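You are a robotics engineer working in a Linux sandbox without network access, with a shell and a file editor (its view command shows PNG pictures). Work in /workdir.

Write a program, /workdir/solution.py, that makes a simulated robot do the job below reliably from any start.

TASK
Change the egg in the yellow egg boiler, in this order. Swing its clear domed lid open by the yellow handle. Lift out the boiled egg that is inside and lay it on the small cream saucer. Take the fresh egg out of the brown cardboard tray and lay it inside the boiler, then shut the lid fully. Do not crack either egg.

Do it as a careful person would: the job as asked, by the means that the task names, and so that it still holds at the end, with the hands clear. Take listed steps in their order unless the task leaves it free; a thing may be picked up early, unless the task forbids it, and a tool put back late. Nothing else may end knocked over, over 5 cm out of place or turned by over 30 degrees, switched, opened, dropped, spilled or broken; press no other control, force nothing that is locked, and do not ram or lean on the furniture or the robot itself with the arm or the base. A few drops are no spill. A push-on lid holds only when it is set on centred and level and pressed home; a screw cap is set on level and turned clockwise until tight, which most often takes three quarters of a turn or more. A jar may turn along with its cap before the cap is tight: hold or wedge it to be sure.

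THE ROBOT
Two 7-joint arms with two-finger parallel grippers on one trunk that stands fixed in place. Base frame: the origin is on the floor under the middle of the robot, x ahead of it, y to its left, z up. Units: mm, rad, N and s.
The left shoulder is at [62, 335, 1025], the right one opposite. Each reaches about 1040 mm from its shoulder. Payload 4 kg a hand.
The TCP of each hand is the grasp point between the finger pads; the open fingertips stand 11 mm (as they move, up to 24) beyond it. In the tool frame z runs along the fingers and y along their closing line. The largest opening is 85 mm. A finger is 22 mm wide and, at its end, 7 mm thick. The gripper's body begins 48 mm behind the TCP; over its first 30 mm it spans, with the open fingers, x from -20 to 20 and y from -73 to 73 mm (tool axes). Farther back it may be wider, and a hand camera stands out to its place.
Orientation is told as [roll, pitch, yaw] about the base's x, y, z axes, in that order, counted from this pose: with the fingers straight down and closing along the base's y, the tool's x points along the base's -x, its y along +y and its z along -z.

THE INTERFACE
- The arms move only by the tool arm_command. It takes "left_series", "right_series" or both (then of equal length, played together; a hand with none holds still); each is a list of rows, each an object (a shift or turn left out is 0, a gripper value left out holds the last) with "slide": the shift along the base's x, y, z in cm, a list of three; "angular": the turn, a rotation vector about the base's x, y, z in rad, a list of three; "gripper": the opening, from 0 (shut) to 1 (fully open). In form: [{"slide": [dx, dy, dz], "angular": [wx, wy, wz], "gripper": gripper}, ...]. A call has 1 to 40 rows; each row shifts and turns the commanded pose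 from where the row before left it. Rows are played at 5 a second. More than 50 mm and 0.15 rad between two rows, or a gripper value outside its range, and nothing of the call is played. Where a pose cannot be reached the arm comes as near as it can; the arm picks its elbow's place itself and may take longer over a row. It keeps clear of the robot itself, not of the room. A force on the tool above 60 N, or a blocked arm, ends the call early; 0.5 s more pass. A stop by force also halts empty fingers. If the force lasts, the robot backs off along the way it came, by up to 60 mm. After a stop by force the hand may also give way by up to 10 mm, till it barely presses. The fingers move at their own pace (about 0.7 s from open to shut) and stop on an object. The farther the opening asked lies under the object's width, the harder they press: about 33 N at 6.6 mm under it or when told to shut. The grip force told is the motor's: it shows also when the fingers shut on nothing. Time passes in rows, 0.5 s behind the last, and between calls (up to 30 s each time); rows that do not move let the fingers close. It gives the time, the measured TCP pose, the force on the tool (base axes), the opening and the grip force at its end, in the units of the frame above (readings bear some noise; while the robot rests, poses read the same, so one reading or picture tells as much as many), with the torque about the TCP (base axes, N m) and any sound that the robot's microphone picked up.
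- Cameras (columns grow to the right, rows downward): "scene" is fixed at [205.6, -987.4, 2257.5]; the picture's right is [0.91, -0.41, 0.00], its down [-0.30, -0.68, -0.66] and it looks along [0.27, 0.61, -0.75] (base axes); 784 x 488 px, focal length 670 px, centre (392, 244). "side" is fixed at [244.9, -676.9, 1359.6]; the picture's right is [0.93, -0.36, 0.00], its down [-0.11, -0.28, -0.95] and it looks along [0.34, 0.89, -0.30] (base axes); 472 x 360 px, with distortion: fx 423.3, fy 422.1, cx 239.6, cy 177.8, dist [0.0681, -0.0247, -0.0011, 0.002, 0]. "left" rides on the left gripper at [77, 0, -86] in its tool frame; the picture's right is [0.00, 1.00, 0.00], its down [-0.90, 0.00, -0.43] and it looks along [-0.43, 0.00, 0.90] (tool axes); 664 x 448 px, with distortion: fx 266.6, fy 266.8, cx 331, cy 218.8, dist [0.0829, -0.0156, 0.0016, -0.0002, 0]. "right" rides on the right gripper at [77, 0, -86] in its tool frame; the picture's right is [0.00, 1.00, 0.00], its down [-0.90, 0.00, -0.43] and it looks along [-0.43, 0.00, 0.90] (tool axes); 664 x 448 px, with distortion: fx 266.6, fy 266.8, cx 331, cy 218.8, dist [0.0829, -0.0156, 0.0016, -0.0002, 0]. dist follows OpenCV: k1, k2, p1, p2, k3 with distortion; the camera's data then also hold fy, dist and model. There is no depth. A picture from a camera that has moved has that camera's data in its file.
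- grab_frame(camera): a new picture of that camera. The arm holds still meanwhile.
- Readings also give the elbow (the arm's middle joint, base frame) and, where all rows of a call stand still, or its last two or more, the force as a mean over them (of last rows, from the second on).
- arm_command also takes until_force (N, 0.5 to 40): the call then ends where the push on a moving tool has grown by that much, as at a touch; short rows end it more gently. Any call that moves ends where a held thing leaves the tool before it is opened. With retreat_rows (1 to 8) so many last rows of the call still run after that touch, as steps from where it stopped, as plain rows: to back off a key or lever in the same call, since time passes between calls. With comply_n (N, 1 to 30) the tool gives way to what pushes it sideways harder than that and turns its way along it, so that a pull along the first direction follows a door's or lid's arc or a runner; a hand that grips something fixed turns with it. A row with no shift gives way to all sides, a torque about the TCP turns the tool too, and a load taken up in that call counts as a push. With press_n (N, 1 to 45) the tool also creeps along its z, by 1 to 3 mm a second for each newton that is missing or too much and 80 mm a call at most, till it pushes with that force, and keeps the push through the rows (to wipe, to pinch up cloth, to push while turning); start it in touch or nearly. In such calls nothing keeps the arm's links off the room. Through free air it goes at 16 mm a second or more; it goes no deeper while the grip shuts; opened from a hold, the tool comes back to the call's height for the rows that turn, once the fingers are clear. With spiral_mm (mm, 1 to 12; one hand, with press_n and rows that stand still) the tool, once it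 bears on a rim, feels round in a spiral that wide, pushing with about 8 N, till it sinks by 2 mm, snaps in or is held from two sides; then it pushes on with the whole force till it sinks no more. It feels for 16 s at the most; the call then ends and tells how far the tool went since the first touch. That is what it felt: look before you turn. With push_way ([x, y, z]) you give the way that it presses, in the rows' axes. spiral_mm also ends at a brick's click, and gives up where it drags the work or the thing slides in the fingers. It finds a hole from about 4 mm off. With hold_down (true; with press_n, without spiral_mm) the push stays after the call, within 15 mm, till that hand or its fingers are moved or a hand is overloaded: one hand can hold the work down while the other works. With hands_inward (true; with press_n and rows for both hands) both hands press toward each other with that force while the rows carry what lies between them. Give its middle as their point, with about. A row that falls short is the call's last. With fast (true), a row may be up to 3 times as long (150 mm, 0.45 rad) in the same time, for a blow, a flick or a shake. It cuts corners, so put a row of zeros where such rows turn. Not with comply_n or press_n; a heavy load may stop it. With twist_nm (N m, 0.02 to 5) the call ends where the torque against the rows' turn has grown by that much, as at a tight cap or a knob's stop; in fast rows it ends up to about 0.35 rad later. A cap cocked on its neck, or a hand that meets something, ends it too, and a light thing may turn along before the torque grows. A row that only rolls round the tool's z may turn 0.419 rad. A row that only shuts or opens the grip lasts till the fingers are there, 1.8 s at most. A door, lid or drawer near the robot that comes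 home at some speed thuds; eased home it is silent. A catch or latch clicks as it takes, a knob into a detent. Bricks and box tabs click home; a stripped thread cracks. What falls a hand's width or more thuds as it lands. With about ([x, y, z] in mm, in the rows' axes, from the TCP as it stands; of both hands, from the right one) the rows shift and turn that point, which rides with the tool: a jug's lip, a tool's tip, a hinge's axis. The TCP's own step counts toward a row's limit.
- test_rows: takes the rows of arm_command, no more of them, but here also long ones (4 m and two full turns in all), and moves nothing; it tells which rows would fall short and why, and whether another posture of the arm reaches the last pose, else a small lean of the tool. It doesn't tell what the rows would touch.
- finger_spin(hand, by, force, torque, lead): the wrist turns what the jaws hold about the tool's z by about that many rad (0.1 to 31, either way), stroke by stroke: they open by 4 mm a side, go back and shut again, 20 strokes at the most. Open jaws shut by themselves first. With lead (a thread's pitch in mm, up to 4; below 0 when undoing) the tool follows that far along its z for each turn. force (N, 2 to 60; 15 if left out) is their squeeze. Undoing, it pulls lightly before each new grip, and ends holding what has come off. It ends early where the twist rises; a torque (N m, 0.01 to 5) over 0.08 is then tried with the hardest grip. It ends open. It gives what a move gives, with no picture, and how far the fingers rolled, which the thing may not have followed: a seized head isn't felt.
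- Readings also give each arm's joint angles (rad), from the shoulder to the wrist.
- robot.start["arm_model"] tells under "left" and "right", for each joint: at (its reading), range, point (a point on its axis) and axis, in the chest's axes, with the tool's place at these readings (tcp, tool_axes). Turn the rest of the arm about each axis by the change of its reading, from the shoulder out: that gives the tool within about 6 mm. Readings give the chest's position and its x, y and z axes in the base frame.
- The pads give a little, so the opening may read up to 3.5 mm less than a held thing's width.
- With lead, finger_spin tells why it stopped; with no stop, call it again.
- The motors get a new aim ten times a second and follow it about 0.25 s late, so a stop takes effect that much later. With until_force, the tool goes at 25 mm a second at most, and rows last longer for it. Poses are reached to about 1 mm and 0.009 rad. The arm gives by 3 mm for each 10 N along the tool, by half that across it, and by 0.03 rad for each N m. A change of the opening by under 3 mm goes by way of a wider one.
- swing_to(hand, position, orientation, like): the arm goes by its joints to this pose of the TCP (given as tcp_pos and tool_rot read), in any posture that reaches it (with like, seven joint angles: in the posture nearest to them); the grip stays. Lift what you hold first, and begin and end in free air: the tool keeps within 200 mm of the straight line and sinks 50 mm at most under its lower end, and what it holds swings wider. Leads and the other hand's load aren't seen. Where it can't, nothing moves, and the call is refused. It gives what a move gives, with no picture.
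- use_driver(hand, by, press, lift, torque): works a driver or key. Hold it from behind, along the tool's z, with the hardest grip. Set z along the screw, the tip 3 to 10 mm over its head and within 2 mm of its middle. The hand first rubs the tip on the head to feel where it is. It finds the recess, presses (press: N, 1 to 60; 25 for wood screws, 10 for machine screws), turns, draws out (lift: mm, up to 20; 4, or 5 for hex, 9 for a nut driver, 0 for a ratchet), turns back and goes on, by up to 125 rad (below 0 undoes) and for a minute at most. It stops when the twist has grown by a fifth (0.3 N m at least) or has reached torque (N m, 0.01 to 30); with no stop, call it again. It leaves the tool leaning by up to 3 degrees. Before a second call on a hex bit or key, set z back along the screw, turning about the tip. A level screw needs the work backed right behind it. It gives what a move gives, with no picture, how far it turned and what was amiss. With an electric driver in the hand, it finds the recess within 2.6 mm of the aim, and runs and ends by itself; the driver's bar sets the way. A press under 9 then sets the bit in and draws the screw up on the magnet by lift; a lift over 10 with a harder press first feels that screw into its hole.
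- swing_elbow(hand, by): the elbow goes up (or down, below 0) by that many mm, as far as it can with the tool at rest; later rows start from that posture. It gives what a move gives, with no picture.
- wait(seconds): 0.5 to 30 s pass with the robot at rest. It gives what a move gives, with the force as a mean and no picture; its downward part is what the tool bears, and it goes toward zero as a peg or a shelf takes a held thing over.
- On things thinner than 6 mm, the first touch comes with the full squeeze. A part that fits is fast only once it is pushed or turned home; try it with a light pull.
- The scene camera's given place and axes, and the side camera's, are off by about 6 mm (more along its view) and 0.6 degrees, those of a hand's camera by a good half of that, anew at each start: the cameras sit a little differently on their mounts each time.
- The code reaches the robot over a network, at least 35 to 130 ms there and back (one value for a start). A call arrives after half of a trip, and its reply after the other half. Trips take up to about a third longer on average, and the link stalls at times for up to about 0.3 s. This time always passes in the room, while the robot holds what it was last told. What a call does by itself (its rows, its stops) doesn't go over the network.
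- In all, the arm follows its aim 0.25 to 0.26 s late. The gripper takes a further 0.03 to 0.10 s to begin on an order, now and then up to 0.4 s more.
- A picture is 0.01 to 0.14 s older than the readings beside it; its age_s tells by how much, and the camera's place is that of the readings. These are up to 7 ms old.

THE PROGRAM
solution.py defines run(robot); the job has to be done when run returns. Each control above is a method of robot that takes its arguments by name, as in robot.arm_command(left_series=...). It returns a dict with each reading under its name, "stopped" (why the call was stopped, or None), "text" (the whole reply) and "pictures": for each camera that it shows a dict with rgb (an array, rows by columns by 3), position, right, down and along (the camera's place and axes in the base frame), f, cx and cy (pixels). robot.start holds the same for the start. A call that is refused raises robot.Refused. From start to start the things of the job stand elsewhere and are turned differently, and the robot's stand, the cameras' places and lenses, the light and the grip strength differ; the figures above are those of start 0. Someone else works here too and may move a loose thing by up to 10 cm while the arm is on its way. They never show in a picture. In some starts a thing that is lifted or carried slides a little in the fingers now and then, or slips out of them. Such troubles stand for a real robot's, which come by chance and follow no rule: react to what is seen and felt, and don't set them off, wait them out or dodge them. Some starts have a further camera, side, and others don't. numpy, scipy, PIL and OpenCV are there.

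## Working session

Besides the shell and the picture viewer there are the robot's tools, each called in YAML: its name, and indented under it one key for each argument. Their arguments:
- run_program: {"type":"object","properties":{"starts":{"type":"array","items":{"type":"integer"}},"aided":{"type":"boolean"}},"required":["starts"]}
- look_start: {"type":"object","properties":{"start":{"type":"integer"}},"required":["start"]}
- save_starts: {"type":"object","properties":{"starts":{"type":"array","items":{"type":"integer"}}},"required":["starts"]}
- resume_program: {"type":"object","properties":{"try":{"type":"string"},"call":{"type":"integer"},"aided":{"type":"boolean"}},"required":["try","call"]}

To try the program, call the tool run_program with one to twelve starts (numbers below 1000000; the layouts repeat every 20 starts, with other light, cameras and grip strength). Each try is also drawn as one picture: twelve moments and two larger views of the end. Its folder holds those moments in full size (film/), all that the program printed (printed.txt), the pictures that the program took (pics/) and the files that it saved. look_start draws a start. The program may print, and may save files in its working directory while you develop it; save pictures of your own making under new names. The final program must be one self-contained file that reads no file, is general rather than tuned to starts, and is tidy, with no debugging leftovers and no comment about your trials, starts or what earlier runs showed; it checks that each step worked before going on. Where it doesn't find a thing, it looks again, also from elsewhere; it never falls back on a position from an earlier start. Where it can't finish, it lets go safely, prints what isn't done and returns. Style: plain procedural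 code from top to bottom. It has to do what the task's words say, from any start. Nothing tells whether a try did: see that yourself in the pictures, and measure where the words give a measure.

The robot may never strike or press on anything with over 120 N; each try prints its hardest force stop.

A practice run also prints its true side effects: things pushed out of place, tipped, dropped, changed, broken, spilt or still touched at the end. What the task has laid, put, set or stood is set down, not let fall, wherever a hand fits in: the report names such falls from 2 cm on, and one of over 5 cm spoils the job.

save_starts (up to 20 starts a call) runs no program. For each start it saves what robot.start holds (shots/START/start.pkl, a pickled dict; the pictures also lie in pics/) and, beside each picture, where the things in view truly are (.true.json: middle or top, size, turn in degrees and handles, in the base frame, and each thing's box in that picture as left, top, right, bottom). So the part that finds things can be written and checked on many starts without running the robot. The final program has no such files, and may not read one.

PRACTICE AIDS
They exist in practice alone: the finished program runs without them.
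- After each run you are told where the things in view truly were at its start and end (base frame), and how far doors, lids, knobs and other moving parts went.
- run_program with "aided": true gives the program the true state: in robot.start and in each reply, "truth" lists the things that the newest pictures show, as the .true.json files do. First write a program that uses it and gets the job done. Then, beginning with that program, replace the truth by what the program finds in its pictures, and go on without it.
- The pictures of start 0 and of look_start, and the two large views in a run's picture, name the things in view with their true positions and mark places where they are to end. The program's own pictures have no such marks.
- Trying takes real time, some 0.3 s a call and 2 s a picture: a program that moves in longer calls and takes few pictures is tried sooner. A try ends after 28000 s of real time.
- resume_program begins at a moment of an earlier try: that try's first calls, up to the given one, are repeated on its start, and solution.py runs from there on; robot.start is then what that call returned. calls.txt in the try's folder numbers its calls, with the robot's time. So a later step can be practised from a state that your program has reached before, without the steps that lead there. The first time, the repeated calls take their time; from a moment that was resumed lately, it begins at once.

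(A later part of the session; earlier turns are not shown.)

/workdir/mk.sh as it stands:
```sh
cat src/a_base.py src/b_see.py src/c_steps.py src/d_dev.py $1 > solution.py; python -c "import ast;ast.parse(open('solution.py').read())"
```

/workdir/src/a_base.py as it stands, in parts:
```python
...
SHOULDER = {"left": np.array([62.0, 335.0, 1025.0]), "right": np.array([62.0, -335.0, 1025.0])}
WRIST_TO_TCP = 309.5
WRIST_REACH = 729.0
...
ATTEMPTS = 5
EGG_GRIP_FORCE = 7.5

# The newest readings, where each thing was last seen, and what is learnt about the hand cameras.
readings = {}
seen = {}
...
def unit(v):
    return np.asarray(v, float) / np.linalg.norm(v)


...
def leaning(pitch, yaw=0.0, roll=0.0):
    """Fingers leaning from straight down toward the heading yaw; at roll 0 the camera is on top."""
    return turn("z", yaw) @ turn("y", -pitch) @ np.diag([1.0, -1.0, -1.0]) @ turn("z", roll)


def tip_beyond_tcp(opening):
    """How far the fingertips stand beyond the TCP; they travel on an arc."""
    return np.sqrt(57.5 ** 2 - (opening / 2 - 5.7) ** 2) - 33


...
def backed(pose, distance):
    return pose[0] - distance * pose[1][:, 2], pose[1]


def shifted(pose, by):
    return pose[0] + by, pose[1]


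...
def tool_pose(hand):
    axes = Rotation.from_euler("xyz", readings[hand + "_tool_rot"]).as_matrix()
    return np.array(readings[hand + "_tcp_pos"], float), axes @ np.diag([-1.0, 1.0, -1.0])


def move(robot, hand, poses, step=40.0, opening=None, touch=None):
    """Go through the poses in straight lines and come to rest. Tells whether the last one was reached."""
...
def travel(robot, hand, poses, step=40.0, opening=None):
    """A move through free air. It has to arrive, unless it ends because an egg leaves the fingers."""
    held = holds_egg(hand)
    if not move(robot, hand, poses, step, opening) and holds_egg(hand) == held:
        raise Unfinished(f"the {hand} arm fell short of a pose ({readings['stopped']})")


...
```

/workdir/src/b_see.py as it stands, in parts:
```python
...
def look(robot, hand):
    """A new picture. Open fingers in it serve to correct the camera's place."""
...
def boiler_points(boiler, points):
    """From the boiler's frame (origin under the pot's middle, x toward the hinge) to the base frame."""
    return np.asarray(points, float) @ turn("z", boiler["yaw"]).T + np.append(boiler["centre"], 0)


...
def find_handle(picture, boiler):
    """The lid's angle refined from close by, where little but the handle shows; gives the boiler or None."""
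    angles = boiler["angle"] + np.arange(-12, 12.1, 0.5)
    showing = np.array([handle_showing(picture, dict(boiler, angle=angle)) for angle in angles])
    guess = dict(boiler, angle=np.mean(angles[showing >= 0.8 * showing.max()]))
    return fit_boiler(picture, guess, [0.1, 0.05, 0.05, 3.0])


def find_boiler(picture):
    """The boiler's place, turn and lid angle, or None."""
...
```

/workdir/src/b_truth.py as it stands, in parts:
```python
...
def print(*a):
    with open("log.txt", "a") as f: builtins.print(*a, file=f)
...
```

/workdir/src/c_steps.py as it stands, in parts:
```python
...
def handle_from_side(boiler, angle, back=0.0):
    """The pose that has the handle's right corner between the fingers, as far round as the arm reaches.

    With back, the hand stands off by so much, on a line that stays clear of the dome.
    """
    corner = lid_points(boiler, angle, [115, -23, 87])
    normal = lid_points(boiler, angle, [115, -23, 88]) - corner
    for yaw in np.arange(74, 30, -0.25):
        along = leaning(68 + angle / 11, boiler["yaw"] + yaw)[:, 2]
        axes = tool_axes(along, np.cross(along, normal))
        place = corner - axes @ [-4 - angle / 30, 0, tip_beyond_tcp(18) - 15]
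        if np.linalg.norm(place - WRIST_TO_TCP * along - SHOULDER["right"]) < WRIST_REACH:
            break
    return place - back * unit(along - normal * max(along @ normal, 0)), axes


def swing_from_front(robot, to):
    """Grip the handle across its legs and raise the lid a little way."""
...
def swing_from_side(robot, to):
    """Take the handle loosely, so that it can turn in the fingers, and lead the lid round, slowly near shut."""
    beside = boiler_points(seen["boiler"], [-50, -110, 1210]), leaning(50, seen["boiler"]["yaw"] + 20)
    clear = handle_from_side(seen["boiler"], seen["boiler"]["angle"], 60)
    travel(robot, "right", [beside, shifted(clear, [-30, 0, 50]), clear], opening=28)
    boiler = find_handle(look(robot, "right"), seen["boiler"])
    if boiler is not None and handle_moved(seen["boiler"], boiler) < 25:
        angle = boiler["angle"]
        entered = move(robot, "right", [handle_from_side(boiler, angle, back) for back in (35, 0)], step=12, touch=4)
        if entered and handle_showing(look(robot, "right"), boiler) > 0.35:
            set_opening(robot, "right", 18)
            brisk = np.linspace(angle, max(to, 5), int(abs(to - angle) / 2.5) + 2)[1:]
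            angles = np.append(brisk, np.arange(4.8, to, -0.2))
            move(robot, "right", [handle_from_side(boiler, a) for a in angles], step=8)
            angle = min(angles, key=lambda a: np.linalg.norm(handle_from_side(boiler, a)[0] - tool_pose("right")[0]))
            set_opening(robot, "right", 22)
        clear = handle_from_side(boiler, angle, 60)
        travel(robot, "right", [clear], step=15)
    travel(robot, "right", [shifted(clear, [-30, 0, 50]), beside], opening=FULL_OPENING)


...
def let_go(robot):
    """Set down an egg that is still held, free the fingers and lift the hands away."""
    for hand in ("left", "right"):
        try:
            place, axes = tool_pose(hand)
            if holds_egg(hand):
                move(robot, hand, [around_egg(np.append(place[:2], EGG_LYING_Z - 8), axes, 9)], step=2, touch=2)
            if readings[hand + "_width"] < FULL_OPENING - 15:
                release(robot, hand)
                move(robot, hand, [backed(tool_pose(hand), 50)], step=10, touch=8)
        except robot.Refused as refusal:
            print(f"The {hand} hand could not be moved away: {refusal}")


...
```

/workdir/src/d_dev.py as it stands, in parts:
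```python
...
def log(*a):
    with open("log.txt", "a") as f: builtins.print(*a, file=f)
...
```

```bash
cd /workdir && python - <<'E'
import re
p='src/c_steps.py'; s=open(p).read()
s=s.replace('''        place = corner - axes @ [-4 - angle / 30, 0, tip_beyond_tcp(18) - 15]
        if np.linalg.norm(place - WRIST_TO_TCP * along - SHOULDER["right"]) < WRIST_REACH:
            break
    return place - back * unit(along - normal * max(along @ normal, 0)), axes
''','''        place = corner - axes @ [-4 - angle / 30, 0, tip_beyond_tcp(18) - 15]
        inward = unit(along - normal * max(along @ normal, 0))
        wrists = place - WRIST_TO_TCP * along - np.outer([0, HANDLE_STAND_OFF], inward)
        if np.linalg.norm(wrists - SHOULDER["right"], axis=1).max() < WRIST_REACH:
            break
    return place - back * inward, axes
''')
s=s.replace('''    clear = handle_from_side(seen["boiler"], seen["boiler"]["angle"], 60)
    travel(robot, "right", [beside, shifted(clear, [-30, 0, 50]), clear], opening=28)
    boiler = find_handle(look(robot, "right"), seen["boiler"])
''','''    clear = handle_from_side(seen["boiler"], seen["boiler"]["angle"], HANDLE_STAND_OFF)
    arrived = move(robot, "right", [beside, shifted(clear, [-30, 0, 50]), clear], opening=28)
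    boiler = find_handle(look(robot, "right"), seen["boiler"]) if arrived else None
''')
s=s.replace('''        clear = handle_from_side(boiler, angle, 60)
        travel(robot, "right", [clear], step=15)
''','''        clear = handle_from_side(boiler, angle, HANDLE_STAND_OFF)
        move(robot, "right", [clear], step=15)
''')
s=s.replace('''                move(robot, hand, [backed(tool_pose(hand), 50)], step=10, touch=8)
''','''                free = backed(tool_pose(hand), 20)
                move(robot, hand, [free, shifted(free, [-20, 0, 50])], step=10, touch=8)
''')
open(p,'w').write(s)
p='src/a_base.py'; s=open(p).read()
s=s.replace('''EGG_GRIP_FORCE = 7.5
''','''EGG_GRIP_FORCE = 7.5
HANDLE_STAND_OFF = 50.0
''')
open(p,'w').write(s)
E
diff <(cat src/a_base.py src/b_see.py src/c_steps.py) final_v1.py
cat > tmp/x.py <<'E'

def run(robot):
    readings.update(robot.start)
    pic = look(robot, "right")
    b=seen["boiler"] = find_boiler(pic)
    beside = boiler_points(b, [-50, -110, 1210]), leaning(50, b["yaw"] + 20)
    clear = handle_from_side(b, b["angle"], HANDLE_STAND_OFF)
    move(robot,"right",[beside, shifted(clear, [-30, 0, 50]), clear], opening=28)
    find_handle(look(robot,"right"), b)
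    for back in range(55,105,5):
        p=handle_from_side(b, b["angle"], back)
        move(robot,"right",[shifted(p,[-8,0,0])],step=3)
        if "reach" in readings["text"]: log("REACH")
E
sh mk.sh tmp/x.py
```

```text
47d46
< HANDLE_STAND_OFF = 50.0
539,541c538
<         inward = unit(along - normal * max(along @ normal, 0))
<         wrists = place - WRIST_TO_TCP * along - np.outer([0, HANDLE_STAND_OFF], inward)
<         if np.linalg.norm(wrists - SHOULDER["right"], axis=1).max() < WRIST_REACH:
---
>         if np.linalg.norm(place - WRIST_TO_TCP * along - SHOULDER["right"]) < WRIST_REACH:
543c540
<     return place - back * inward, axes
---
>     return place - back * unit(along - normal * max(along @ normal, 0)), axes
567,569c564,566
<     clear = handle_from_side(seen["boiler"], seen["boiler"]["angle"], HANDLE_STAND_OFF)
<     arrived = move(robot, "right", [beside, shifted(clear, [-30, 0, 50]), clear], opening=28)
<     boiler = find_handle(look(robot, "right"), seen["boiler"]) if arrived else None
---
>     clear = handle_from_side(seen["boiler"], seen["boiler"]["angle"], 60)
>     travel(robot, "right", [beside, shifted(clear, [-30, 0, 50]), clear], opening=28)
>     boiler = find_handle(look(robot, "right"), seen["boiler"])
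580,581c577,578
<         clear = handle_from_side(boiler, angle, HANDLE_STAND_OFF)
<         move(robot, "right", [clear], step=15)
---
>         clear = handle_from_side(boiler, angle, 60)
>         travel(robot, "right", [clear], step=15)
852,853c849
<                 free = backed(tool_pose(hand), 20)
<                 move(robot, hand, [free, shifted(free, [-20, 0, 50])], step=10, touch=8)
---
>                 move(robot, hand, [backed(tool_pose(hand), 50)], step=10, touch=8)
```

resume_program:
  try: "026_start2413"
  call: 93
  aided: true

```text
start 2413: the program ran to its end; ended at 191 s after 13 calls; force stops 0; side effects: coffee grinder is still touched; picture: runs/028_start2413/film.png
truly, at the start (base frame, mm): egg boiler lid middle [683.0, -60.0, 1058.0], turned to 22.7 degrees (shut 0.0, open 100.0); egg middle [715.0, -59.0, 984.0], turned 85.0 degrees; saucer top [425.0, 212.0, 905.0], turned 81.0 degrees; egg middle [389.0, -143.0, 924.0], turned -20.0 degrees; egg boiler top [660.0, -60.0, 945.0], turned -90.0 degrees; egg tray middle [420.0, -180.0, 915.0], turned 90.0 degrees; saucer middle [425.0, 212.0, 911.0], turned 81.0 degrees; pressure cooker lid middle [659.0, 260.0, 1105.0], turned to -0.0 degrees (shut 0.0, open 98.0); pressure cooker switch middle [513.0, 260.0, 935.0], turned to -0.0 degrees (shut 0.0, open 40.0); pressure cooker lock middle [690.0, 260.0, 1136.0], turned to 0.0 degrees (shut 0.0, open 90.0); milk jug middle [429.0, -430.0, 968.0], turned -180.0 degrees; egg boiler switch middle [549.0, -60.0, 915.0], turned to -0.0 degrees (shut 0.0, open 40.0); milk frother switch middle [569.0, -322.0, 915.0], turned to -0.0 degrees (shut 0.0, open 40.0); frother jug middle [650.0, -318.0, 1000.0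], turned -120.0 degrees; pressure cooker middle [659.0, 260.0, 995.0], turned -90.0 degrees
truly, at the end (base frame, mm): egg boiler lid middle [798.0, -58.0, 1076.0], turned to 89.5 degrees (shut 0.0, open 100.0); egg middle [421.0, 217.0, 924.0], turned -83.0 degrees; saucer top [425.0, 212.0, 905.0], turned 81.0 degrees; egg middle [659.0, -58.0, 982.0], turned -7.0 degrees; egg boiler top [660.0, -59.0, 945.0], turned -89.0 degrees; milk frother plug middle [936.0, -300.0, 1070.0], turned -90.0 degrees; egg boiler socket switch middle [931.0, -60.0, 1106.0], turned to 40.0 degrees (shut 0.0, open 40.0); egg boiler plug middle [936.0, -60.0, 1070.0], turned -90.0 degrees; milk frother cord middle [859.0, -300.0, 936.0]; egg boiler cord middle [867.0, -59.0, 938.0]; frother jug middle [650.0, -318.0, 1000.0], turned -120.0 degrees; egg boiler middle [659.0, -59.0, 938.0], turned -89.0 degrees; milk frother middle [651.0, -300.0, 924.0], turned -90.0 degrees; rice cup middle [420.0, 460.0, 948.0], turned 90.0 degrees; saucer middle [425.0, 212.0, 911.0], turned 81.0 degrees; pressure cooker switch middle [513.0, 260.0, 935.0], turned to -0.0 degrees (shut 0.0, open 40.0)
truly, parts that move: egg boiler lid turns from 0 (shut) to 100 (open) degrees: 22.7 at the start, 22.7 to 89.5 on the way, 89.5 at the end; pressure cooker lid turns from 0 (shut) to 98 (open) degrees: -0 at the start, -0 to -0 on the way, -0 at the end; pressure cooker switch turns from 0 (shut) to 40 (open) degrees: -0 at the start, -0 to -0 on the way, -0 at the end; pressure cooker lock turns from 0 (shut) to 90 (open) degrees: 0 at the start, 0 to 0 on the way, 0 at the end; egg boiler switch turns from 0 (shut) to 40 (open) degrees: -0 at the start, -0 to -0 on the way, -0 at the end; milk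 frother switch turns from 0 (shut) to 40 (open) degrees: -0 at the start, -0 to -0 on the way, -0 at the end; egg boiler socket switch turns from 0 (shut) to 40 (open) degrees: 40 at the start, 40 to 40 on the way, 40 at the end; milk frother socket switch turns from 0 (shut) to 40 (open) degrees: 40 at the start, 40 to 40 on the way, 40 at the end
```

```bash
cd /workdir && cut -c1-220 runs/028_start2413/log.txt
```

```text
  LOOK 0  [(89.5, 660.0, -58.0)] [[421.0, 217.0, 924.0], [659.0, -58.0, 982.0]] [[425.0, 212.0]] [[420.0, -180.0]]
    find_pot [661.3 -59. ] []
    fit_boiler [661.3 -59. ] 1.0 92.3 []
r  t176 [ 855. -139. 1108.] err [ 2.3 -0.8  2.2] F [-0.4, 0.9, 0.4] w 27.9 0.0 q<-0.2 1.3 -0.3 0.2 -1.0 1.4 -0.1 elb [ 459. -399. 1140.] >  
  LOOK 1  [(89.5, 660.0, -58.0)] [[421.0, 217.0, 924.0], [659.0, -58.0, 982.0]] [[425.0, 212.0]] []
    fit_boiler [661.3 -59. ] 1.0 88.7 []
r  t178 [ 844. -143. 1107.] err [-1.4 -0.5 -0.1] F [0.0, 0.3, -0.9] w 27.9 0.0 q<-0.2 1.2 -0.3 0.4 -1.1 1.4 -0.0 elb [ 443. -412. 1179.] >  
r  t180 [ 845. -148. 1108.] err [ 0.4 -0.9 -0.4] F [0.4, 0.7, 0.3] w 27.9 0.0 q<-0.2 1.2 -0.3 0.3 -1.0 1.4 -0.1 elb [ 448. -410. 1167.] >  
r  t181 [ 846. -153. 1110.] err [ 0.4 -0.2  0.4] F [0.3, -0.8, -0.3] w 27.9 0.1 q<-0.2 1.2 -0.3 0.3 -1.0 1.4 -0.1 elb [ 447. -416. 1165.] >  
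r  t182 [ 846. -156. 1111.] err [0.4 1.2 0.4] F [-0.8, 0.8, -1.7] w 27.9 0.0 q<-0.2 1.2 -0.3 0.3 -1.0 1.4 -0.1 elb [ 449. -412. 1164.] >  
r  t184 [ 845. -162. 1111.] err [-0.3  0.5 -0. ] F [0.0, 0.2, 0.3] w 27.9 0.1 q<-0.2 1.2 -0.3 0.3 -1.0 1.4 -0.1 elb [ 445. -418. 1168.] >  
r  t185 [ 845. -167. 1113.] err [-0.5  0.5  0.3] F [0.1, 0.2, -0.1] w 27.9 0.2 q<-0.2 1.2 -0.3 0.3 -1.0 1.4 -0.1 elb [ 445. -419. 1161.] >  
r  t187 [ 846. -173. 1113.] err [ 0.6 -1.  -0.6] F [0.2, -0.3, 0.0] w 27.9 0.0 q<-0.2 1.3 -0.3 0.2 -1.0 1.5 -0.1 elb [ 453. -417. 1144.] >  
r  t188 [ 845. -177. 1116.] err [-0.6 -0.3  0.8] F [-0.4, -0.8, -0.3] w 27.9 0.1 q<-0.2 1.3 -0.3 0.2 -1.0 1.5 -0.1 elb [ 452. -424. 1153.] >  
r  t189 [ 846. -182. 1116.] err [ 0.  -0.  -0.4] F [0.4, 0.8, 0.5] w 27.9 0.1 q<-0.2 1.3 -0.3 0.2 -1.0 1.5 -0.1 elb [ 451. -423. 1149.] >  
r  t191 [ 846. -184. 1117.] err [-0.4  2.  -0.2] F [0.3, -0.3, -1.0] w 27.9 0.0 q<-0.2 1.3 -0.3 0.0 -1.0 1.5 -0.2 elb [ 461. -418. 1125.] >  
```

```bash
cd /workdir && sh mk.sh && cat sm.py | head -60
```

```text
import sys,re,glob
for d in sorted(sum((glob.glob(a) for a in sys.argv[1:]),[])):
    try:L=open(d+'/log.txt').read().split('\n')
    except: continue
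    looks=[l.split()[2] for l in L if l.startswith('  LOOK')]
    print(d,len(looks),open(d+'/printed.txt').read().strip()[-150:])
    for i,l in enumerate(L):
        m=re.search(r'> (.*\S)',l);F=re.search(r'F \[([^\]]*)\]',l);w=re.search(r' w ([\d.]+) ([\d.]+)',l)
        odd=m and not(('lay_down' in l or 'press_lid' in l) and 'changed' in l and '[\'' not in l[m.start():])
        odd=odd or (F and max(abs(float(x)) for x in F.group(1).split(','))>7) or (w and 34<float(w.group(1))<50 and float(w.group(2))>15) or ('None' in l and 'find_egg' not in l) or (' open ' in l and "['" in l)
        if odd: print('   ',i,re.sub(r'q<[^>]*>','',re.sub(r'\s+',' ',l))[:260])
```

run_program:
  starts: [53,73,93,52,60,71,62,79]
  aided: true

```text
start 53: the program ran to its end; ended at 223 s after 114 calls; force stops 0; side effects: none; picture: runs/029_start53/film.png
truly, at the start (base frame, mm): egg boiler lid middle [683.0, -60.0, 1058.0], turned to 22.7 degrees (shut 0.0, open 100.0); egg middle [715.0, -58.0, 984.0], turned 85.0 degrees; saucer top [425.0, 212.0, 905.0], turned 81.0 degrees; egg middle [389.0, -142.0, 924.0], turned -20.0 degrees; egg boiler top [660.0, -60.0, 945.0], turned -90.0 degrees; egg tray middle [420.0, -180.0, 915.0], turned 90.0 degrees; saucer middle [425.0, 212.0, 911.0], turned 81.0 degrees; pressure cooker lid middle [659.0, 260.0, 1105.0], turned to -0.0 degrees (shut 0.0, open 98.0); pressure cooker switch middle [513.0, 260.0, 935.0], turned to -0.0 degrees (shut 0.0, open 40.0); pressure cooker lock middle [690.0, 260.0, 1136.0], turned to 0.0 degrees (shut 0.0, open 90.0); milk jug middle [429.0, -430.0, 968.0], turned -180.0 degrees; egg boiler switch middle [549.0, -60.0, 915.0], turned to -0.0 degrees (shut 0.0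, open 40.0); milk frother switch middle [569.0, -322.0, 915.0], turned to -0.0 degrees (shut 0.0, open 40.0); pressure cooker middle [659.0, 260.0, 995.0], turned -90.0 degrees; frother jug middle [650.0, -318.0, 1000.0], turned -120.0 degrees
truly, at the end (base frame, mm): egg boiler lid middle [660.0, -59.0, 1025.0], turned to -0.0 degrees (shut 0.0, open 100.0); egg middle [418.0, 213.0, 924.0], turned -84.0 degrees; saucer top [425.0, 212.0, 905.0], turned 81.0 degrees; egg middle [661.0, -57.0, 981.0], turned -14.0 degrees; egg boiler top [661.0, -59.0, 945.0], turned -90.0 degrees; milk jug middle [429.0, -430.0, 968.0], turned -180.0 degrees; rice cup middle [420.0, 460.0, 948.0], turned 90.0 degrees; saucer middle [425.0, 212.0, 911.0], turned 81.0 degrees; pressure cooker switch middle [513.0, 260.0, 935.0], turned to -0.0 degrees (shut 0.0, open 40.0); egg tray middle [420.0, -180.0, 915.0], turned 90.0 degrees; pressure cooker lid middle [659.0, 260.0, 1105.0], turned to -0.0 degrees (shut 0.0, open 98.0); pressure cooker lock middle [690.0, 260.0, 1136.0], turned to 0.0 degrees (shut 0.0, open 90.0); milk frother switch middle [569.0, -322.0, 915.0], turned to -0.0 degrees (shut 0.0, open 40.0); frother jug middle [650.0, -318.0, 1000.0], turned -120.0 degrees; pressure cooker middle [659.0, 260.0, 995.0], turned -90.0 degrees
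truly, parts that move: egg boiler lid turns from 0 (shut) to 100 (open) degrees: 22.7 at the start, -0 to 89.6 on the way, -0 at the end; pressure cooker lid turns from 0 (shut) to 98 (open) degrees: -0 at the start, -0 to -0 on the way, -0 at the end; pressure cooker switch turns from 0 (shut) to 40 (open) degrees: -0 at the start, -0 to -0 on the way, -0 at the end; pressure cooker lock turns from 0 (shut) to 90 (open) degrees: 0 at the start, 0 to 0 on the way, 0 at the end; egg boiler switch turns from 0 (shut) to 40 (open) degrees: -0 at the start, -0 to -0 on the way, -0 at the end; milk frother switch turns from 0 (shut) to 40 (open) degrees: -0 at the start, -0 to -0 on the way, -0 at the end; egg boiler socket switch turns from 0 (shut) to 40 (open) degrees: 40 at the start, 40 to 40 on the way, 40 at the end; milk frother socket switch turns from 0 (shut) to 40 (open) degrees: 40 at the start, 40 to 40 on the way, 40 at the end
The egg is changed and the lid is shut.

start 73: the program ran to its end; ended at 229 s after 113 calls; force stops 0; side effects: none; picture: runs/029_start73/film.png
truly, at the start (base frame, mm): egg boiler lid middle [683.0, -60.0, 1058.0], turned to 22.7 degrees (shut 0.0, open 100.0); egg middle [715.0, -59.0, 984.0], turned 85.0 degrees; saucer top [425.0, 212.0, 905.0], turned 81.0 degrees; egg middle [389.0, -143.0, 924.0], turned -20.0 degrees; egg boiler top [660.0, -60.0, 945.0], turned -90.0 degrees; egg tray middle [420.0, -180.0, 915.0], turned 90.0 degrees; saucer middle [425.0, 212.0, 911.0], turned 81.0 degrees; pressure cooker lid middle [659.0, 260.0, 1105.0], turned to -0.0 degrees (shut 0.0, open 98.0); pressure cooker switch middle [513.0, 260.0, 935.0], turned to -0.0 degrees (shut 0.0, open 40.0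); pressure cooker lock middle [690.0, 260.0, 1136.0], turned to 0.0 degrees (shut 0.0, open 90.0); egg boiler switch middle [549.0, -60.0, 915.0], turned to -0.0 degrees (shut 0.0, open 40.0); milk jug middle [429.0, -430.0, 968.0], turned -180.0 degrees; pressure cooker middle [659.0, 260.0, 995.0], turned -90.0 degrees; frother jug middle [650.0, -318.0, 1000.0], turned -120.0 degrees; milk frother switch middle [569.0, -322.0, 915.0], turned to -0.0 degrees (shut 0.0, open 40.0); egg boiler middle [659.0, -60.0, 938.0], turned -90.0 degrees
truly, at the end (base frame, mm): egg boiler lid middle [661.0, -59.0, 1025.0], turned to -0.0 degrees (shut 0.0, open 100.0); egg middle [416.0, 220.0, 924.0], turned -67.0 degrees; saucer top [425.0, 212.0, 905.0], turned 81.0 degrees; egg middle [660.0, -59.0, 982.0], turned -7.0 degrees; egg boiler top [662.0, -59.0, 945.0], turned -90.0 degrees; milk jug middle [429.0, -430.0, 968.0], turned -180.0 degrees; rice cup middle [420.0, 460.0, 948.0], turned 90.0 degrees; saucer middle [425.0, 212.0, 911.0], turned 81.0 degrees; pressure cooker switch middle [513.0, 260.0, 935.0], turned to -0.0 degrees (shut 0.0, open 40.0); pressure cooker lid middle [659.0, 260.0, 1105.0], turned to -0.0 degrees (shut 0.0, open 98.0); egg tray middle [420.0, -180.0, 915.0], turned 90.0 degrees; pressure cooker lock middle [690.0, 260.0, 1136.0], turned to 0.0 degrees (shut 0.0, open 90.0); milk frother switch middle [569.0, -322.0, 915.0], turned to -0.0 degrees (shut 0.0, open 40.0); frother jug middle [650.0, -318.0, 1000.0], turned -120.0 degrees; pressure cooker middle [659.0, 260.0, 995.0], turned -90.0 degrees
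truly, parts that move: egg boiler lid turns from 0 (shut) to 100 (open) degrees: 22.7 at the start, -0 to 89.2 on the way, -0 at the end; pressure cooker lid turns from 0 (shut) to 98 (open) degrees: -0 at the start, -0 to -0 on the way, -0 at the end; pressure cooker switch turns from 0 (shut) to 40 (open) degrees: -0 at the start, -0 to -0 on the way, -0 at the end; pressure cooker lock turns from 0 (shut) to 90 (open) degrees: 0 at the start, 0 to 0 on the way, 0 at the end; egg boiler switch turns from 0 (shut) to 40 (open) degrees: -0 at the start, -0 to -0 on the way, -0 at the end; milk frother switch turns from 0 (shut) to 40 (open) degrees: -0 at the start, -0 to -0 on the way, -0 at the end; egg boiler socket switch turns from 0 (shut) to 40 (open) degrees: 40 at the start, 40 to 40 on the way, 40 at the end; milk frother socket switch turns from 0 (shut) to 40 (open) degrees: 40 at the start, 40 to 40 on the way, 40 at the end
The egg is changed and the lid is shut.

start 93: the program ran to its end; ended at 222 s after 111 calls; force stops 0; side effects: none; picture: runs/029_start93/film.png
truly, at the start (base frame, mm): egg boiler lid middle [683.0, -60.0, 1058.0], turned to 22.7 degrees (shut 0.0, open 100.0); egg middle [715.0, -58.0, 984.0], turned 85.0 degrees; saucer top [425.0, 212.0, 905.0], turned 81.0 degrees; egg middle [389.0, -142.0, 924.0], turned -20.0 degrees; egg boiler top [660.0, -60.0, 945.0], turned -90.0 degrees; egg tray middle [420.0, -180.0, 915.0], turned 90.0 degrees; saucer middle [425.0, 212.0, 911.0], turned 81.0 degrees; pressure cooker lid middle [659.0, 260.0, 1105.0], turned to -0.0 degrees (shut 0.0, open 98.0); pressure cooker switch middle [513.0, 260.0, 935.0], turned to -0.0 degrees (shut 0.0, open 40.0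); pressure cooker lock middle [690.0, 260.0, 1136.0], turned to 0.0 degrees (shut 0.0, open 90.0); egg boiler switch middle [549.0, -60.0, 915.0], turned to -0.0 degrees (shut 0.0, open 40.0); milk jug middle [429.0, -430.0, 968.0], turned -180.0 degrees; pressure cooker middle [659.0, 260.0, 995.0], turned -90.0 degrees; frother jug middle [650.0, -318.0, 1000.0], turned -120.0 degrees; milk frother switch middle [569.0, -322.0, 915.0], turned to -0.0 degrees (shut 0.0, open 40.0); rice cup middle [420.0, 460.0, 948.0], turned 90.0 degrees
truly, at the end (base frame, mm): egg boiler lid middle [662.0, -58.0, 1025.0], turned to -0.0 degrees (shut 0.0, open 100.0); egg middle [419.0, 215.0, 924.0], turned -90.0 degrees; saucer top [425.0, 212.0, 905.0], turned 81.0 degrees; egg middle [662.0, -58.0, 982.0], turned -3.0 degrees; egg boiler top [663.0, -58.0, 945.0], turned -87.0 degrees; milk jug middle [429.0, -430.0, 968.0], turned -180.0 degrees; rice cup middle [420.0, 460.0, 948.0], turned 90.0 degrees; saucer middle [425.0, 212.0, 911.0], turned 81.0 degrees; pressure cooker switch middle [513.0, 260.0, 935.0], turned to -0.0 degrees (shut 0.0, open 40.0); pressure cooker lid middle [659.0, 260.0, 1105.0], turned to -0.0 degrees (shut 0.0, open 98.0); egg tray middle [419.0, -180.0, 915.0], turned 90.0 degrees; pressure cooker lock middle [690.0, 260.0, 1136.0], turned to 0.0 degrees (shut 0.0, open 90.0); milk frother switch middle [569.0, -322.0, 915.0], turned to -0.0 degrees (shut 0.0, open 40.0); frother jug middle [650.0, -318.0, 1000.0], turned -120.0 degrees; pressure cooker middle [659.0, 260.0, 995.0], turned -90.0 degrees
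truly, parts that move: egg boiler lid turns from 0 (shut) to 100 (open) degrees: 22.7 at the start, -0 to 88.3 on the way, -0 at the end; pressure cooker lid turns from 0 (shut) to 98 (open) degrees: -0 at the start, -0 to -0 on the way, -0 at the end; pressure cooker switch turns from 0 (shut) to 40 (open) degrees: -0 at the start, -0 to -0 on the way, -0 at the end; pressure cooker lock turns from 0 (shut) to 90 (open) degrees: 0 at the start, 0 to 0 on the way, 0 at the end; egg boiler switch turns from 0 (shut) to 40 (open) degrees: -0 at the start, -0 to -0 on the way, -0 at the end; milk frother switch turns from 0 (shut) to 40 (open) degrees: -0 at the start, -0 to -0 on the way, -0 at the end; egg boiler socket switch turns from 0 (shut) to 40 (open) degrees: 40 at the start, 40 to 40 on the way, 40 at the end; milk frother socket switch turns from 0 (shut) to 40 (open) degrees: 40 at the start, 40 to 40 on the way, 40 at the end
The egg is changed and the lid is shut.

start 52: the program ran to its end; ended at 222 s after 110 calls; force stops 0; side effects: none; picture: runs/029_start52/film.png
truly, at the start (base frame, mm): egg boiler lid middle [683.0, 40.0, 1058.0], turned to 22.7 degrees (shut 0.0, open 100.0); egg middle [715.0, 42.0, 984.0], turned 85.0 degrees; saucer top [418.0, 232.0, 905.0], turned -100.0 degrees; egg middle [389.0, -42.0, 924.0], turned -20.0 degrees; egg boiler top [660.0, 40.0, 945.0], turned -90.0 degrees; egg tray middle [420.0, -80.0, 915.0], turned 90.0 degrees; saucer middle [418.0, 232.0, 911.0], turned -100.0 degrees; milk jug middle [429.0, -330.0, 968.0], turned -180.0 degrees; egg boiler switch middle [549.0, 40.0, 915.0], turned to -0.0 degrees (shut 0.0, open 40.0); frother jug middle [650.0, -218.0,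 1000.0], turned -120.0 degrees; pressure cooker switch middle [513.0, 360.0, 935.0], turned to -0.0 degrees (shut 0.0, open 40.0); pressure cooker lid middle [659.0, 360.0, 1105.0], turned to -0.0 degrees (shut 0.0, open 98.0); milk frother switch middle [569.0, -222.0, 915.0], turned to -0.0 degrees (shut 0.0, open 40.0); pressure cooker lock middle [690.0, 360.0, 1136.0], turned to 0.0 degrees (shut 0.0, open 90.0); milk frother middle [651.0, -200.0, 924.0], turned -90.0 degrees; egg boiler middle [659.0, 40.0, 938.0], turned -90.0 degrees
truly, at the end (base frame, mm): egg boiler lid middle [660.0, 42.0, 1025.0], turned to -0.0 degrees (shut 0.0, open 100.0); egg middle [414.0, 235.0, 924.0], turned -86.0 degrees; saucer top [418.0, 232.0, 905.0], turned -100.0 degrees; egg middle [661.0, 42.0, 982.0], turned -3.0 degrees; egg boiler top [661.0, 42.0, 945.0], turned -89.0 degrees; milk jug middle [429.0, -330.0, 968.0], turned -180.0 degrees; saucer middle [418.0, 232.0, 911.0], turned -100.0 degrees; pressure cooker switch middle [513.0, 360.0, 935.0], turned to -0.0 degrees (shut 0.0, open 40.0); pressure cooker lid middle [659.0, 360.0, 1105.0], turned to -0.0 degrees (shut 0.0, open 98.0); rice cup middle [420.0, 560.0, 948.0], turned 90.0 degrees; pressure cooker lock middle [690.0, 360.0, 1136.0], turned to 0.0 degrees (shut 0.0, open 90.0); milk frother switch middle [569.0, -222.0, 915.0], turned to -0.0 degrees (shut 0.0, open 40.0); pressure cooker middle [659.0, 360.0, 995.0], turned -90.0 degrees; egg tray middle [420.0, -80.0, 915.0], turned 90.0 degrees; frother jug middle [650.0, -218.0, 1000.0], turned -120.0 degrees
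truly, parts that move: egg boiler lid turns from 0 (shut) to 100 (open) degrees: 22.7 at the start, -0 to 89 on the way, -0 at the end; egg boiler switch turns from 0 (shut) to 40 (open) degrees: -0 at the start, -0 to -0 on the way, -0 at the end; pressure cooker switch turns from 0 (shut) to 40 (open) degrees: -0 at the start, -0 to -0 on the way, -0 at the end; pressure cooker lid turns from 0 (shut) to 98 (open) degrees: -0 at the start, -0 to -0 on the way, -0 at the end; milk frother switch turns from 0 (shut) to 40 (open) degrees: -0 at the start, -0 to -0 on the way, -0 at the end; pressure cooker lock turns from 0 (shut) to 90 (open) degrees: 0 at the start, 0 to 0 on the way, 0 at the end; egg boiler socket switch turns from 0 (shut) to 40 (open) degrees: 40 at the start, 40 to 40 on the way, 40 at the end; milk frother socket switch turns from 0 (shut) to 40 (open) degrees: 40 at the start, 40 to 40 on the way, 40 at the end
The egg is changed and the lid is shut.

start 60: the program ran to its end; ended at 236 s after 116 calls; force stops 0; side effects: none; picture: runs/029_start60/film.png
truly, at the start (base frame, mm): egg boiler lid middle [733.0, -10.0, 1058.0], turned to 22.7 degrees (shut 0.0, open 100.0); egg middle [765.0, -8.0, 984.0], turned 85.0 degrees; saucer top [462.0, 107.0, 905.0], turned -160.0 degrees; egg middle [439.0, -92.0, 924.0], turned -20.0 degrees; egg boiler top [710.0, -10.0, 945.0], turned -90.0 degrees; saucer middle [462.0, 107.0, 911.0], turned -160.0 degrees; egg tray middle [470.0, -130.0, 915.0], turned 90.0 degrees; pressure cooker switch middle [563.0, 310.0, 935.0], turned to -0.0 degrees (shut 0.0, open 40.0); egg boiler switch middle [599.0, -10.0, 915.0], turned to -0.0 degrees (shut 0.0, open 40.0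); milk jug middle [479.0, -380.0, 968.0], turned -180.0 degrees; pressure cooker lid middle [709.0, 310.0, 1105.0], turned to -0.0 degrees (shut 0.0, open 98.0); pressure cooker lock middle [740.0, 310.0, 1136.0], turned to 0.0 degrees (shut 0.0, open 90.0)
truly, at the end (base frame, mm): egg boiler lid middle [710.0, -9.0, 1025.0], turned to -0.0 degrees (shut 0.0, open 100.0); egg middle [458.0, 116.0, 924.0], turned -99.0 degrees; saucer top [462.0, 107.0, 905.0], turned -160.0 degrees; egg middle [712.0, -9.0, 981.0], turned -10.0 degrees; egg boiler top [711.0, -9.0, 945.0], turned -89.0 degrees; milk jug middle [479.0, -380.0, 968.0], turned -180.0 degrees; rice cup middle [470.0, 510.0, 948.0], turned 90.0 degrees; pressure cooker switch middle [563.0, 310.0, 935.0], turned to -0.0 degrees (shut 0.0, open 40.0); pressure cooker lid middle [709.0, 310.0, 1105.0], turned to -0.0 degrees (shut 0.0, open 98.0); egg tray middle [470.0, -130.0, 915.0], turned 90.0 degrees; saucer middle [462.0, 107.0, 911.0], turned -160.0 degrees; pressure cooker lock middle [740.0, 310.0, 1136.0], turned to 0.0 degrees (shut 0.0, open 90.0)
truly, parts that move: egg boiler lid turns from 0 (shut) to 100 (open) degrees: 22.7 at the start, -0 to 88.7 on the way, -0 at the end; pressure cooker switch turns from 0 (shut) to 40 (open) degrees: -0 at the start, -0 to -0 on the way, -0 at the end; egg boiler switch turns from 0 (shut) to 40 (open) degrees: -0 at the start, -0 to -0 on the way, -0 at the end; pressure cooker lid turns from 0 (shut) to 98 (open) degrees: -0 at the start, -0 to -0 on the way, -0 at the end; pressure cooker lock turns from 0 (shut) to 90 (open) degrees: 0 at the start, 0 to 0 on the way, 0 at the end; milk frother switch turns from 0 (shut) to 40 (open) degrees: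 -0 at the start, -0 to -0 on the way, -0 at the end; egg boiler socket switch turns from 0 (shut) to 40 (open) degrees: 40 at the start, 40 to 40 on the way, 40 at the end; milk frother socket switch turns from 0 (shut) to 40 (open) degrees: 40 at the start, 40 to 40 on the way, 40 at the end
The egg is changed and the lid is shut.

start 71: the program ran to its end; ended at 233 s after 113 calls; force stops 0; side effects: none; picture: runs/029_start71/film.png
truly, at the start (base frame, mm): egg boiler lid middle [633.0, -10.0, 1058.0], turned to 22.7 degrees (shut 0.0, open 100.0); egg middle [665.0, -8.0, 984.0], turned 85.0 degrees; saucer top [356.0, 132.0, 905.0], turned 121.0 degrees; egg middle [339.0, -92.0, 924.0], turned -20.0 degrees; egg boiler top [610.0, -10.0, 945.0], turned -90.0 degrees; egg tray middle [370.0, -130.0, 915.0], turned 90.0 degrees; saucer middle [356.0, 132.0, 911.0], turned 121.0 degrees; pressure cooker lid middle [609.0, 310.0, 1105.0], turned to -0.0 degrees (shut 0.0, open 98.0); pressure cooker lock middle [640.0, 310.0, 1136.0], turned to 0.0 degrees (shut 0.0, open 90.0); pressure cooker switch middle [463.0, 310.0, 935.0], turned to -0.0 degrees (shut 0.0, open 40.0); egg boiler switch middle [499.0, -10.0, 915.0], turned to -0.0 degrees (shut 0.0, open 40.0); frother jug middle [600.0, -268.0, 1000.0], turned -120.0 degrees; milk jug middle [379.0, -380.0, 968.0], turned -180.0 degrees; milk frother switch middle [519.0, -272.0, 915.0], turned to -0.0 degrees (shut 0.0, open 40.0); pressure cooker middle [609.0, 310.0, 995.0], turned -90.0 degrees; egg boiler middle [609.0, -10.0, 938.0], turned -90.0 degrees
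truly, at the end (base frame, mm): egg boiler lid middle [610.0, -9.0, 1025.0], turned to -0.0 degrees (shut 0.0, open 100.0); egg middle [355.0, 139.0, 924.0], turned -105.0 degrees; saucer top [356.0, 132.0, 905.0], turned 121.0 degrees; egg middle [611.0, -9.0, 981.0], turned -9.0 degrees; egg boiler top [611.0, -9.0, 945.0], turned -90.0 degrees; milk jug middle [379.0, -380.0, 968.0], turned -180.0 degrees; pressure cooker lid middle [609.0, 310.0, 1105.0], turned to -0.0 degrees (shut 0.0, open 98.0); pressure cooker switch middle [463.0, 310.0, 935.0], turned to -0.0 degrees (shut 0.0, open 40.0); pressure cooker lock middle [640.0, 310.0, 1136.0], turned to 0.0 degrees (shut 0.0, open 90.0); rice cup middle [370.0, 510.0, 948.0], turned 90.0 degrees; milk frother switch middle [519.0, -272.0, 915.0], turned to -0.0 degrees (shut 0.0, open 40.0); frother jug middle [600.0, -268.0, 1000.0], turned -120.0 degrees; saucer middle [356.0, 132.0, 911.0], turned 121.0 degrees; pressure cooker middle [609.0, 310.0, 995.0], turned -90.0 degrees; egg tray middle [370.0, -130.0, 915.0], turned 90.0 degrees; coffee grinder switch middle [589.0, -556.0, 1045.0], turned to -0.0 degrees (shut 0.0, open 40.0)
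truly, parts that move: egg boiler lid turns from 0 (shut) to 100 (open) degrees: 22.7 at the start, -0 to 89 on the way, -0 at the end; pressure cooker lid turns from 0 (shut) to 98 (open) degrees: -0 at the start, -0 to -0 on the way, -0 at the end; pressure cooker lock turns from 0 (shut) to 90 (open) degrees: 0 at the start, 0 to 0 on the way, 0 at the end; pressure cooker switch turns from 0 (shut) to 40 (open) degrees: -0 at the start, -0 to -0 on the way, -0 at the end; egg boiler switch turns from 0 (shut) to 40 (open) degrees: -0 at the start, -0 to -0 on the way, -0 at the end; milk frother switch turns from 0 (shut) to 40 (open) degrees: -0 at the start, -0 to -0 on the way, -0 at the end; egg boiler socket switch turns from 0 (shut) to 40 (open) degrees: 40 at the start, 40 to 40 on the way, 40 at the end; milk frother socket switch turns from 0 (shut) to 40 (open) degrees: 40 at the start, 40 to 40 on the way, 40 at the end
The egg is changed and the lid is shut.

start 62: the program ran to its end; ended at 234 s after 111 calls; force stops 0; side effects: none; picture: runs/029_start62/film.png
truly, at the start (base frame, mm): egg boiler lid middle [683.0, 40.0, 1058.0], turned to 22.7 degrees (shut 0.0, open 100.0); egg middle [715.0, 42.0, 984.0], turned 85.0 degrees; saucer top [425.0, 308.0, 905.0], turned -97.0 degrees; egg middle [389.0, -42.0, 924.0], turned -20.0 degrees; egg boiler top [660.0, 40.0, 945.0], turned -90.0 degrees; egg tray middle [420.0, -80.0, 915.0], turned 90.0 degrees; saucer middle [425.0, 308.0, 911.0], turned -97.0 degrees; milk jug middle [429.0, -330.0, 968.0], turned -180.0 degrees; egg boiler switch middle [549.0, 40.0, 915.0], turned to -0.0 degrees (shut 0.0, open 40.0); pressure cooker switch middle [513.0, 360.0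, 935.0], turned to -0.0 degrees (shut 0.0, open 40.0); frother jug middle [650.0, -218.0, 1000.0], turned -120.0 degrees; pressure cooker lid middle [659.0, 360.0, 1105.0], turned to -0.0 degrees (shut 0.0, open 98.0); milk frother switch middle [569.0, -222.0, 915.0], turned to -0.0 degrees (shut 0.0, open 40.0); pressure cooker lock middle [690.0, 360.0, 1136.0], turned to 0.0 degrees (shut 0.0, open 90.0); milk frother middle [651.0, -200.0, 924.0], turned -90.0 degrees; egg boiler middle [659.0, 40.0, 938.0], turned -90.0 degrees
truly, at the end (base frame, mm): egg boiler lid middle [660.0, 41.0, 1025.0], turned to -0.0 degrees (shut 0.0, open 100.0); egg middle [417.0, 309.0, 924.0], turned -73.0 degrees; saucer top [425.0, 308.0, 905.0], turned -97.0 degrees; egg middle [662.0, 42.0, 982.0], turned -8.0 degrees; egg boiler top [661.0, 41.0, 945.0], turned -89.0 degrees; milk jug middle [429.0, -330.0, 968.0], turned -180.0 degrees; saucer middle [425.0, 308.0, 911.0], turned -97.0 degrees; pressure cooker switch middle [513.0, 360.0, 935.0], turned to -0.0 degrees (shut 0.0, open 40.0); pressure cooker lid middle [659.0, 360.0, 1105.0], turned to -0.0 degrees (shut 0.0, open 98.0); rice cup middle [420.0, 560.0, 948.0], turned 90.0 degrees; pressure cooker lock middle [690.0, 360.0, 1136.0], turned to 0.0 degrees (shut 0.0, open 90.0); coffee grinder switch middle [639.0, -506.0, 1045.0], turned to -0.0 degrees (shut 0.0, open 40.0); milk frother switch middle [569.0, -222.0, 915.0], turned to -0.0 degrees (shut 0.0, open 40.0); pressure cooker middle [659.0, 360.0, 995.0], turned -90.0 degrees; egg tray middle [420.0, -80.0, 915.0], turned 90.0 degrees; frother jug middle [650.0, -218.0, 1000.0], turned -120.0 degrees
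truly, parts that move: egg boiler lid turns from 0 (shut) to 100 (open) degrees: 22.7 at the start, -0 to 89.6 on the way, -0 at the end; egg boiler switch turns from 0 (shut) to 40 (open) degrees: -0 at the start, -0 to -0 on the way, -0 at the end; pressure cooker switch turns from 0 (shut) to 40 (open) degrees: -0 at the start, -0 to -0 on the way, -0 at the end; pressure cooker lid turns from 0 (shut) to 98 (open) degrees: -0 at the start, -0 to -0 on the way, -0 at the end; milk frother switch turns from 0 (shut) to 40 (open) degrees: -0 at the start, -0 to -0 on the way, -0 at the end; pressure cooker lock turns from 0 (shut) to 90 (open) degrees: 0 at the start, 0 to 0 on the way, 0 at the end; egg boiler socket switch turns from 0 (shut) to 40 (open) degrees: 40 at the start, 40 to 40 on the way, 40 at the end; milk frother socket switch turns from 0 (shut) to 40 (open) degrees: 40 at the start, 40 to 40 on the way, 40 at the end
The egg is changed and the lid is shut.

start 79: the program ran to its end; ended at 218 s after 111 calls; force stops 0; side effects: none; picture: runs/029_start79/film.png
truly, at the start (base frame, mm): egg boiler lid middle [733.0, -10.0, 1058.0], turned to 22.7 degrees (shut 0.0, open 100.0); egg middle [765.0, -9.0, 984.0], turned 85.0 degrees; saucer top [451.0, 264.0, 905.0], turned -178.0 degrees; egg middle [439.0, -93.0, 924.0], turned -20.0 degrees; egg boiler top [710.0, -10.0, 945.0], turned -90.0 degrees; egg tray middle [470.0, -130.0, 915.0], turned 90.0 degrees; saucer middle [451.0, 264.0, 911.0], turned -178.0 degrees; milk jug middle [479.0, -380.0, 968.0], turned -180.0 degrees; pressure cooker switch middle [563.0, 310.0, 935.0], turned to -0.0 degrees (shut 0.0, open 40.0); egg boiler switch middle [599.0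, -10.0, 915.0], turned to -0.0 degrees (shut 0.0, open 40.0); pressure cooker lid middle [709.0, 310.0, 1105.0], turned to -0.0 degrees (shut 0.0, open 98.0); pressure cooker lock middle [740.0, 310.0, 1136.0], turned to 0.0 degrees (shut 0.0, open 90.0); milk frother switch middle [619.0, -272.0, 915.0], turned to -0.0 degrees (shut 0.0, open 40.0); frother jug middle [700.0, -268.0, 1000.0], turned -120.0 degrees
truly, at the end (base frame, mm): egg boiler lid middle [710.0, -10.0, 1025.0], turned to -0.0 degrees (shut 0.0, open 100.0); egg middle [442.0, 263.0, 924.0], turned -54.0 degrees; saucer top [451.0, 264.0, 905.0], turned -178.0 degrees; egg middle [711.0, -9.0, 981.0], turned -12.0 degrees; egg boiler top [711.0, -10.0, 945.0], turned -90.0 degrees; milk jug middle [479.0, -380.0, 968.0], turned -180.0 degrees; saucer middle [451.0, 264.0, 911.0], turned -178.0 degrees; rice cup middle [470.0, 510.0, 948.0], turned 90.0 degrees; pressure cooker switch middle [563.0, 310.0, 935.0], turned to -0.0 degrees (shut 0.0, open 40.0); egg tray middle [470.0, -130.0, 915.0], turned 90.0 degrees; pressure cooker lid middle [709.0, 310.0, 1105.0], turned to -0.0 degrees (shut 0.0, open 98.0); pressure cooker lock middle [740.0, 310.0, 1136.0], turned to 0.0 degrees (shut 0.0, open 90.0)
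truly, parts that move: egg boiler lid turns from 0 (shut) to 100 (open) degrees: 22.7 at the start, 0 to 88.7 on the way, -0 at the end; pressure cooker switch turns from 0 (shut) to 40 (open) degrees: -0 at the start, -0 to -0 on the way, -0 at the end; egg boiler switch turns from 0 (shut) to 40 (open) degrees: -0 at the start, -0 to -0 on the way, -0 at the end; pressure cooker lid turns from 0 (shut) to 98 (open) degrees: -0 at the start, -0 to -0 on the way, -0 at the end; pressure cooker lock turns from 0 (shut) to 90 (open) degrees: 0 at the start, 0 to 0 on the way, 0 at the end; milk frother switch turns from 0 (shut) to 40 (open) degrees: -0 at the start, -0 to -0 on the way, -0 at the end; egg boiler socket switch turns from 0 (shut) to 40 (open) degrees: 40 at the start, 40 to 40 on the way, 40 at the end; milk frother socket switch turns from 0 (shut) to 40 (open) degrees: 40 at the start, 40 to 40 on the way, 40 at the end
The egg is changed and the lid is shut.
```

```bash
cd /workdir && python sm.py 'runs/029*'; for d in runs/029*; do echo $d; grep -A1 "LOOK [0-9]* swing_from_side" $d/log.txt | grep -v '^--' | sed -E 's/.*swing_from_side \[\(([-0-9.]+),.*/T\1/; s/ *fit_boiler \[[^]]*\] [-0-9.]+ ([-0-9.]+).*/E\1/; s/^r .*/./' | tr '\n' ' '; echo; grep swing_from_side $d/log.txt | grep -o 'err \[[^]]*\]' | python -c "
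import sys,numpy as np
print('   max err',max(np.linalg.norm(np.array(l[5:-2].split(),float)) for l in sys.stdin))"; done
```

```text
runs/029_start52 22 The egg is changed and the lid is shut.
runs/029_start53 22 The egg is changed and the lid is shut.
    133 r swing_from_side t197 [ 635. -91. 1070.] err [ 0.4 -1.2 0.4] F [-0.2, -0.5, -0.2] w 17.5 0.0  ['heard: thud']
runs/029_start60 24 The egg is changed and the lid is shut.
    101 r open 38.4 F [-0.3, -0.3, -0.6] w 41.4 15.2 
    125 r swing_from_side t174 [ 892. -46. 1100.] err [ 0.6 -0.5 -0.8] F [0.5, -0.1, -0.3] w 28.2 0.2  stopped in row 7 (right hand): the force on the tool changed by as much as was asked; the commanded pose now lies on the row's line, as far along as t 
runs/029_start62 22 The egg is changed and the lid is shut.
runs/029_start71 22 The egg is changed and the lid is shut.
    130 r swing_from_side t203 [ 586. -40. 1068.] err [ 1. 0. -1.] F [-1.6, 0.1, 0.2] w 17.9 0.2  ['heard: thud']
runs/029_start73 22 The egg is changed and the lid is shut.
runs/029_start79 22 The egg is changed and the lid is shut.
runs/029_start93 22 The egg is changed and the lid is shut.
    57 l open 38.7 F [0.1, -0.1, -0.3] w 42.5 15.6 
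    58 l pick_from_rack t79 [ 698. -56. 1024.] err [ 0.2 0.4 -0.8] F [-0.5, 0.3, 0.0] w 42.5 16.0  
    59 l pick_from_rack t81 [ 556. -62. 1032.] err [0.5 0.4 1.6] F [1.1, -0.1, -1.5] w 42.5 15.4  
    60 l lay_on_saucer t86 [428. 214. 975.] err [-2. 0.2 -1.9] F [-0.1, -0.5, -1.5] w 42.5 15.8  
    63 l lay_down t87 [430. 214. 958.] err [ 0.8 0.2 -0.6] F [-0.5, 0.3, -1.0] w 42.5 15.3  
    64 l lay_down t90 [428. 213. 938.] err [-1.2 -0.3 6.6] F [-0.8, 0.6, 0.8] w 42.5 15.4  stopped in row 13 (left hand): the force on the tool changed by as much as was asked; the commanded pose now lies on the row's line, as far along as t 
runs/029_start52
T46.7 E46.8 T46.7 . T89.0 E88.5 T89.0 . 
   max err 2.0639767440550294
runs/029_start53
T46.6 E46.0 T46.6 . T89.6 E88.8 T89.6 . 
   max err 3.492849839314596
runs/029_start60
T46.3 E46.2 T46.3 . T88.7 E88.3 T88.6 E88.5 T88.5 . 
   max err 2.7440845468024486
runs/029_start62
T46.0 E45.2 T46.0 . T89.6 E88.8 T89.6 . 
   max err 2.2561028345356955
runs/029_start71
T46.8 E46.4 T46.8 . T89.0 E88.7 T89.0 . 
   max err 3.312099032335839
runs/029_start73
T47.4 E46.6 T47.4 . T89.2 E88.6 T89.2 . 
   max err 1.972308292331602
runs/029_start79
T46.5 E45.7 T46.5 . T88.3 E87.5 T88.3 . 
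   max err 3.358571124749333
runs/029_start93
T45.3 E44.5 T45.3 . T88.3 E87.8 T88.3 . 
   max err 2.7964262908219126
```

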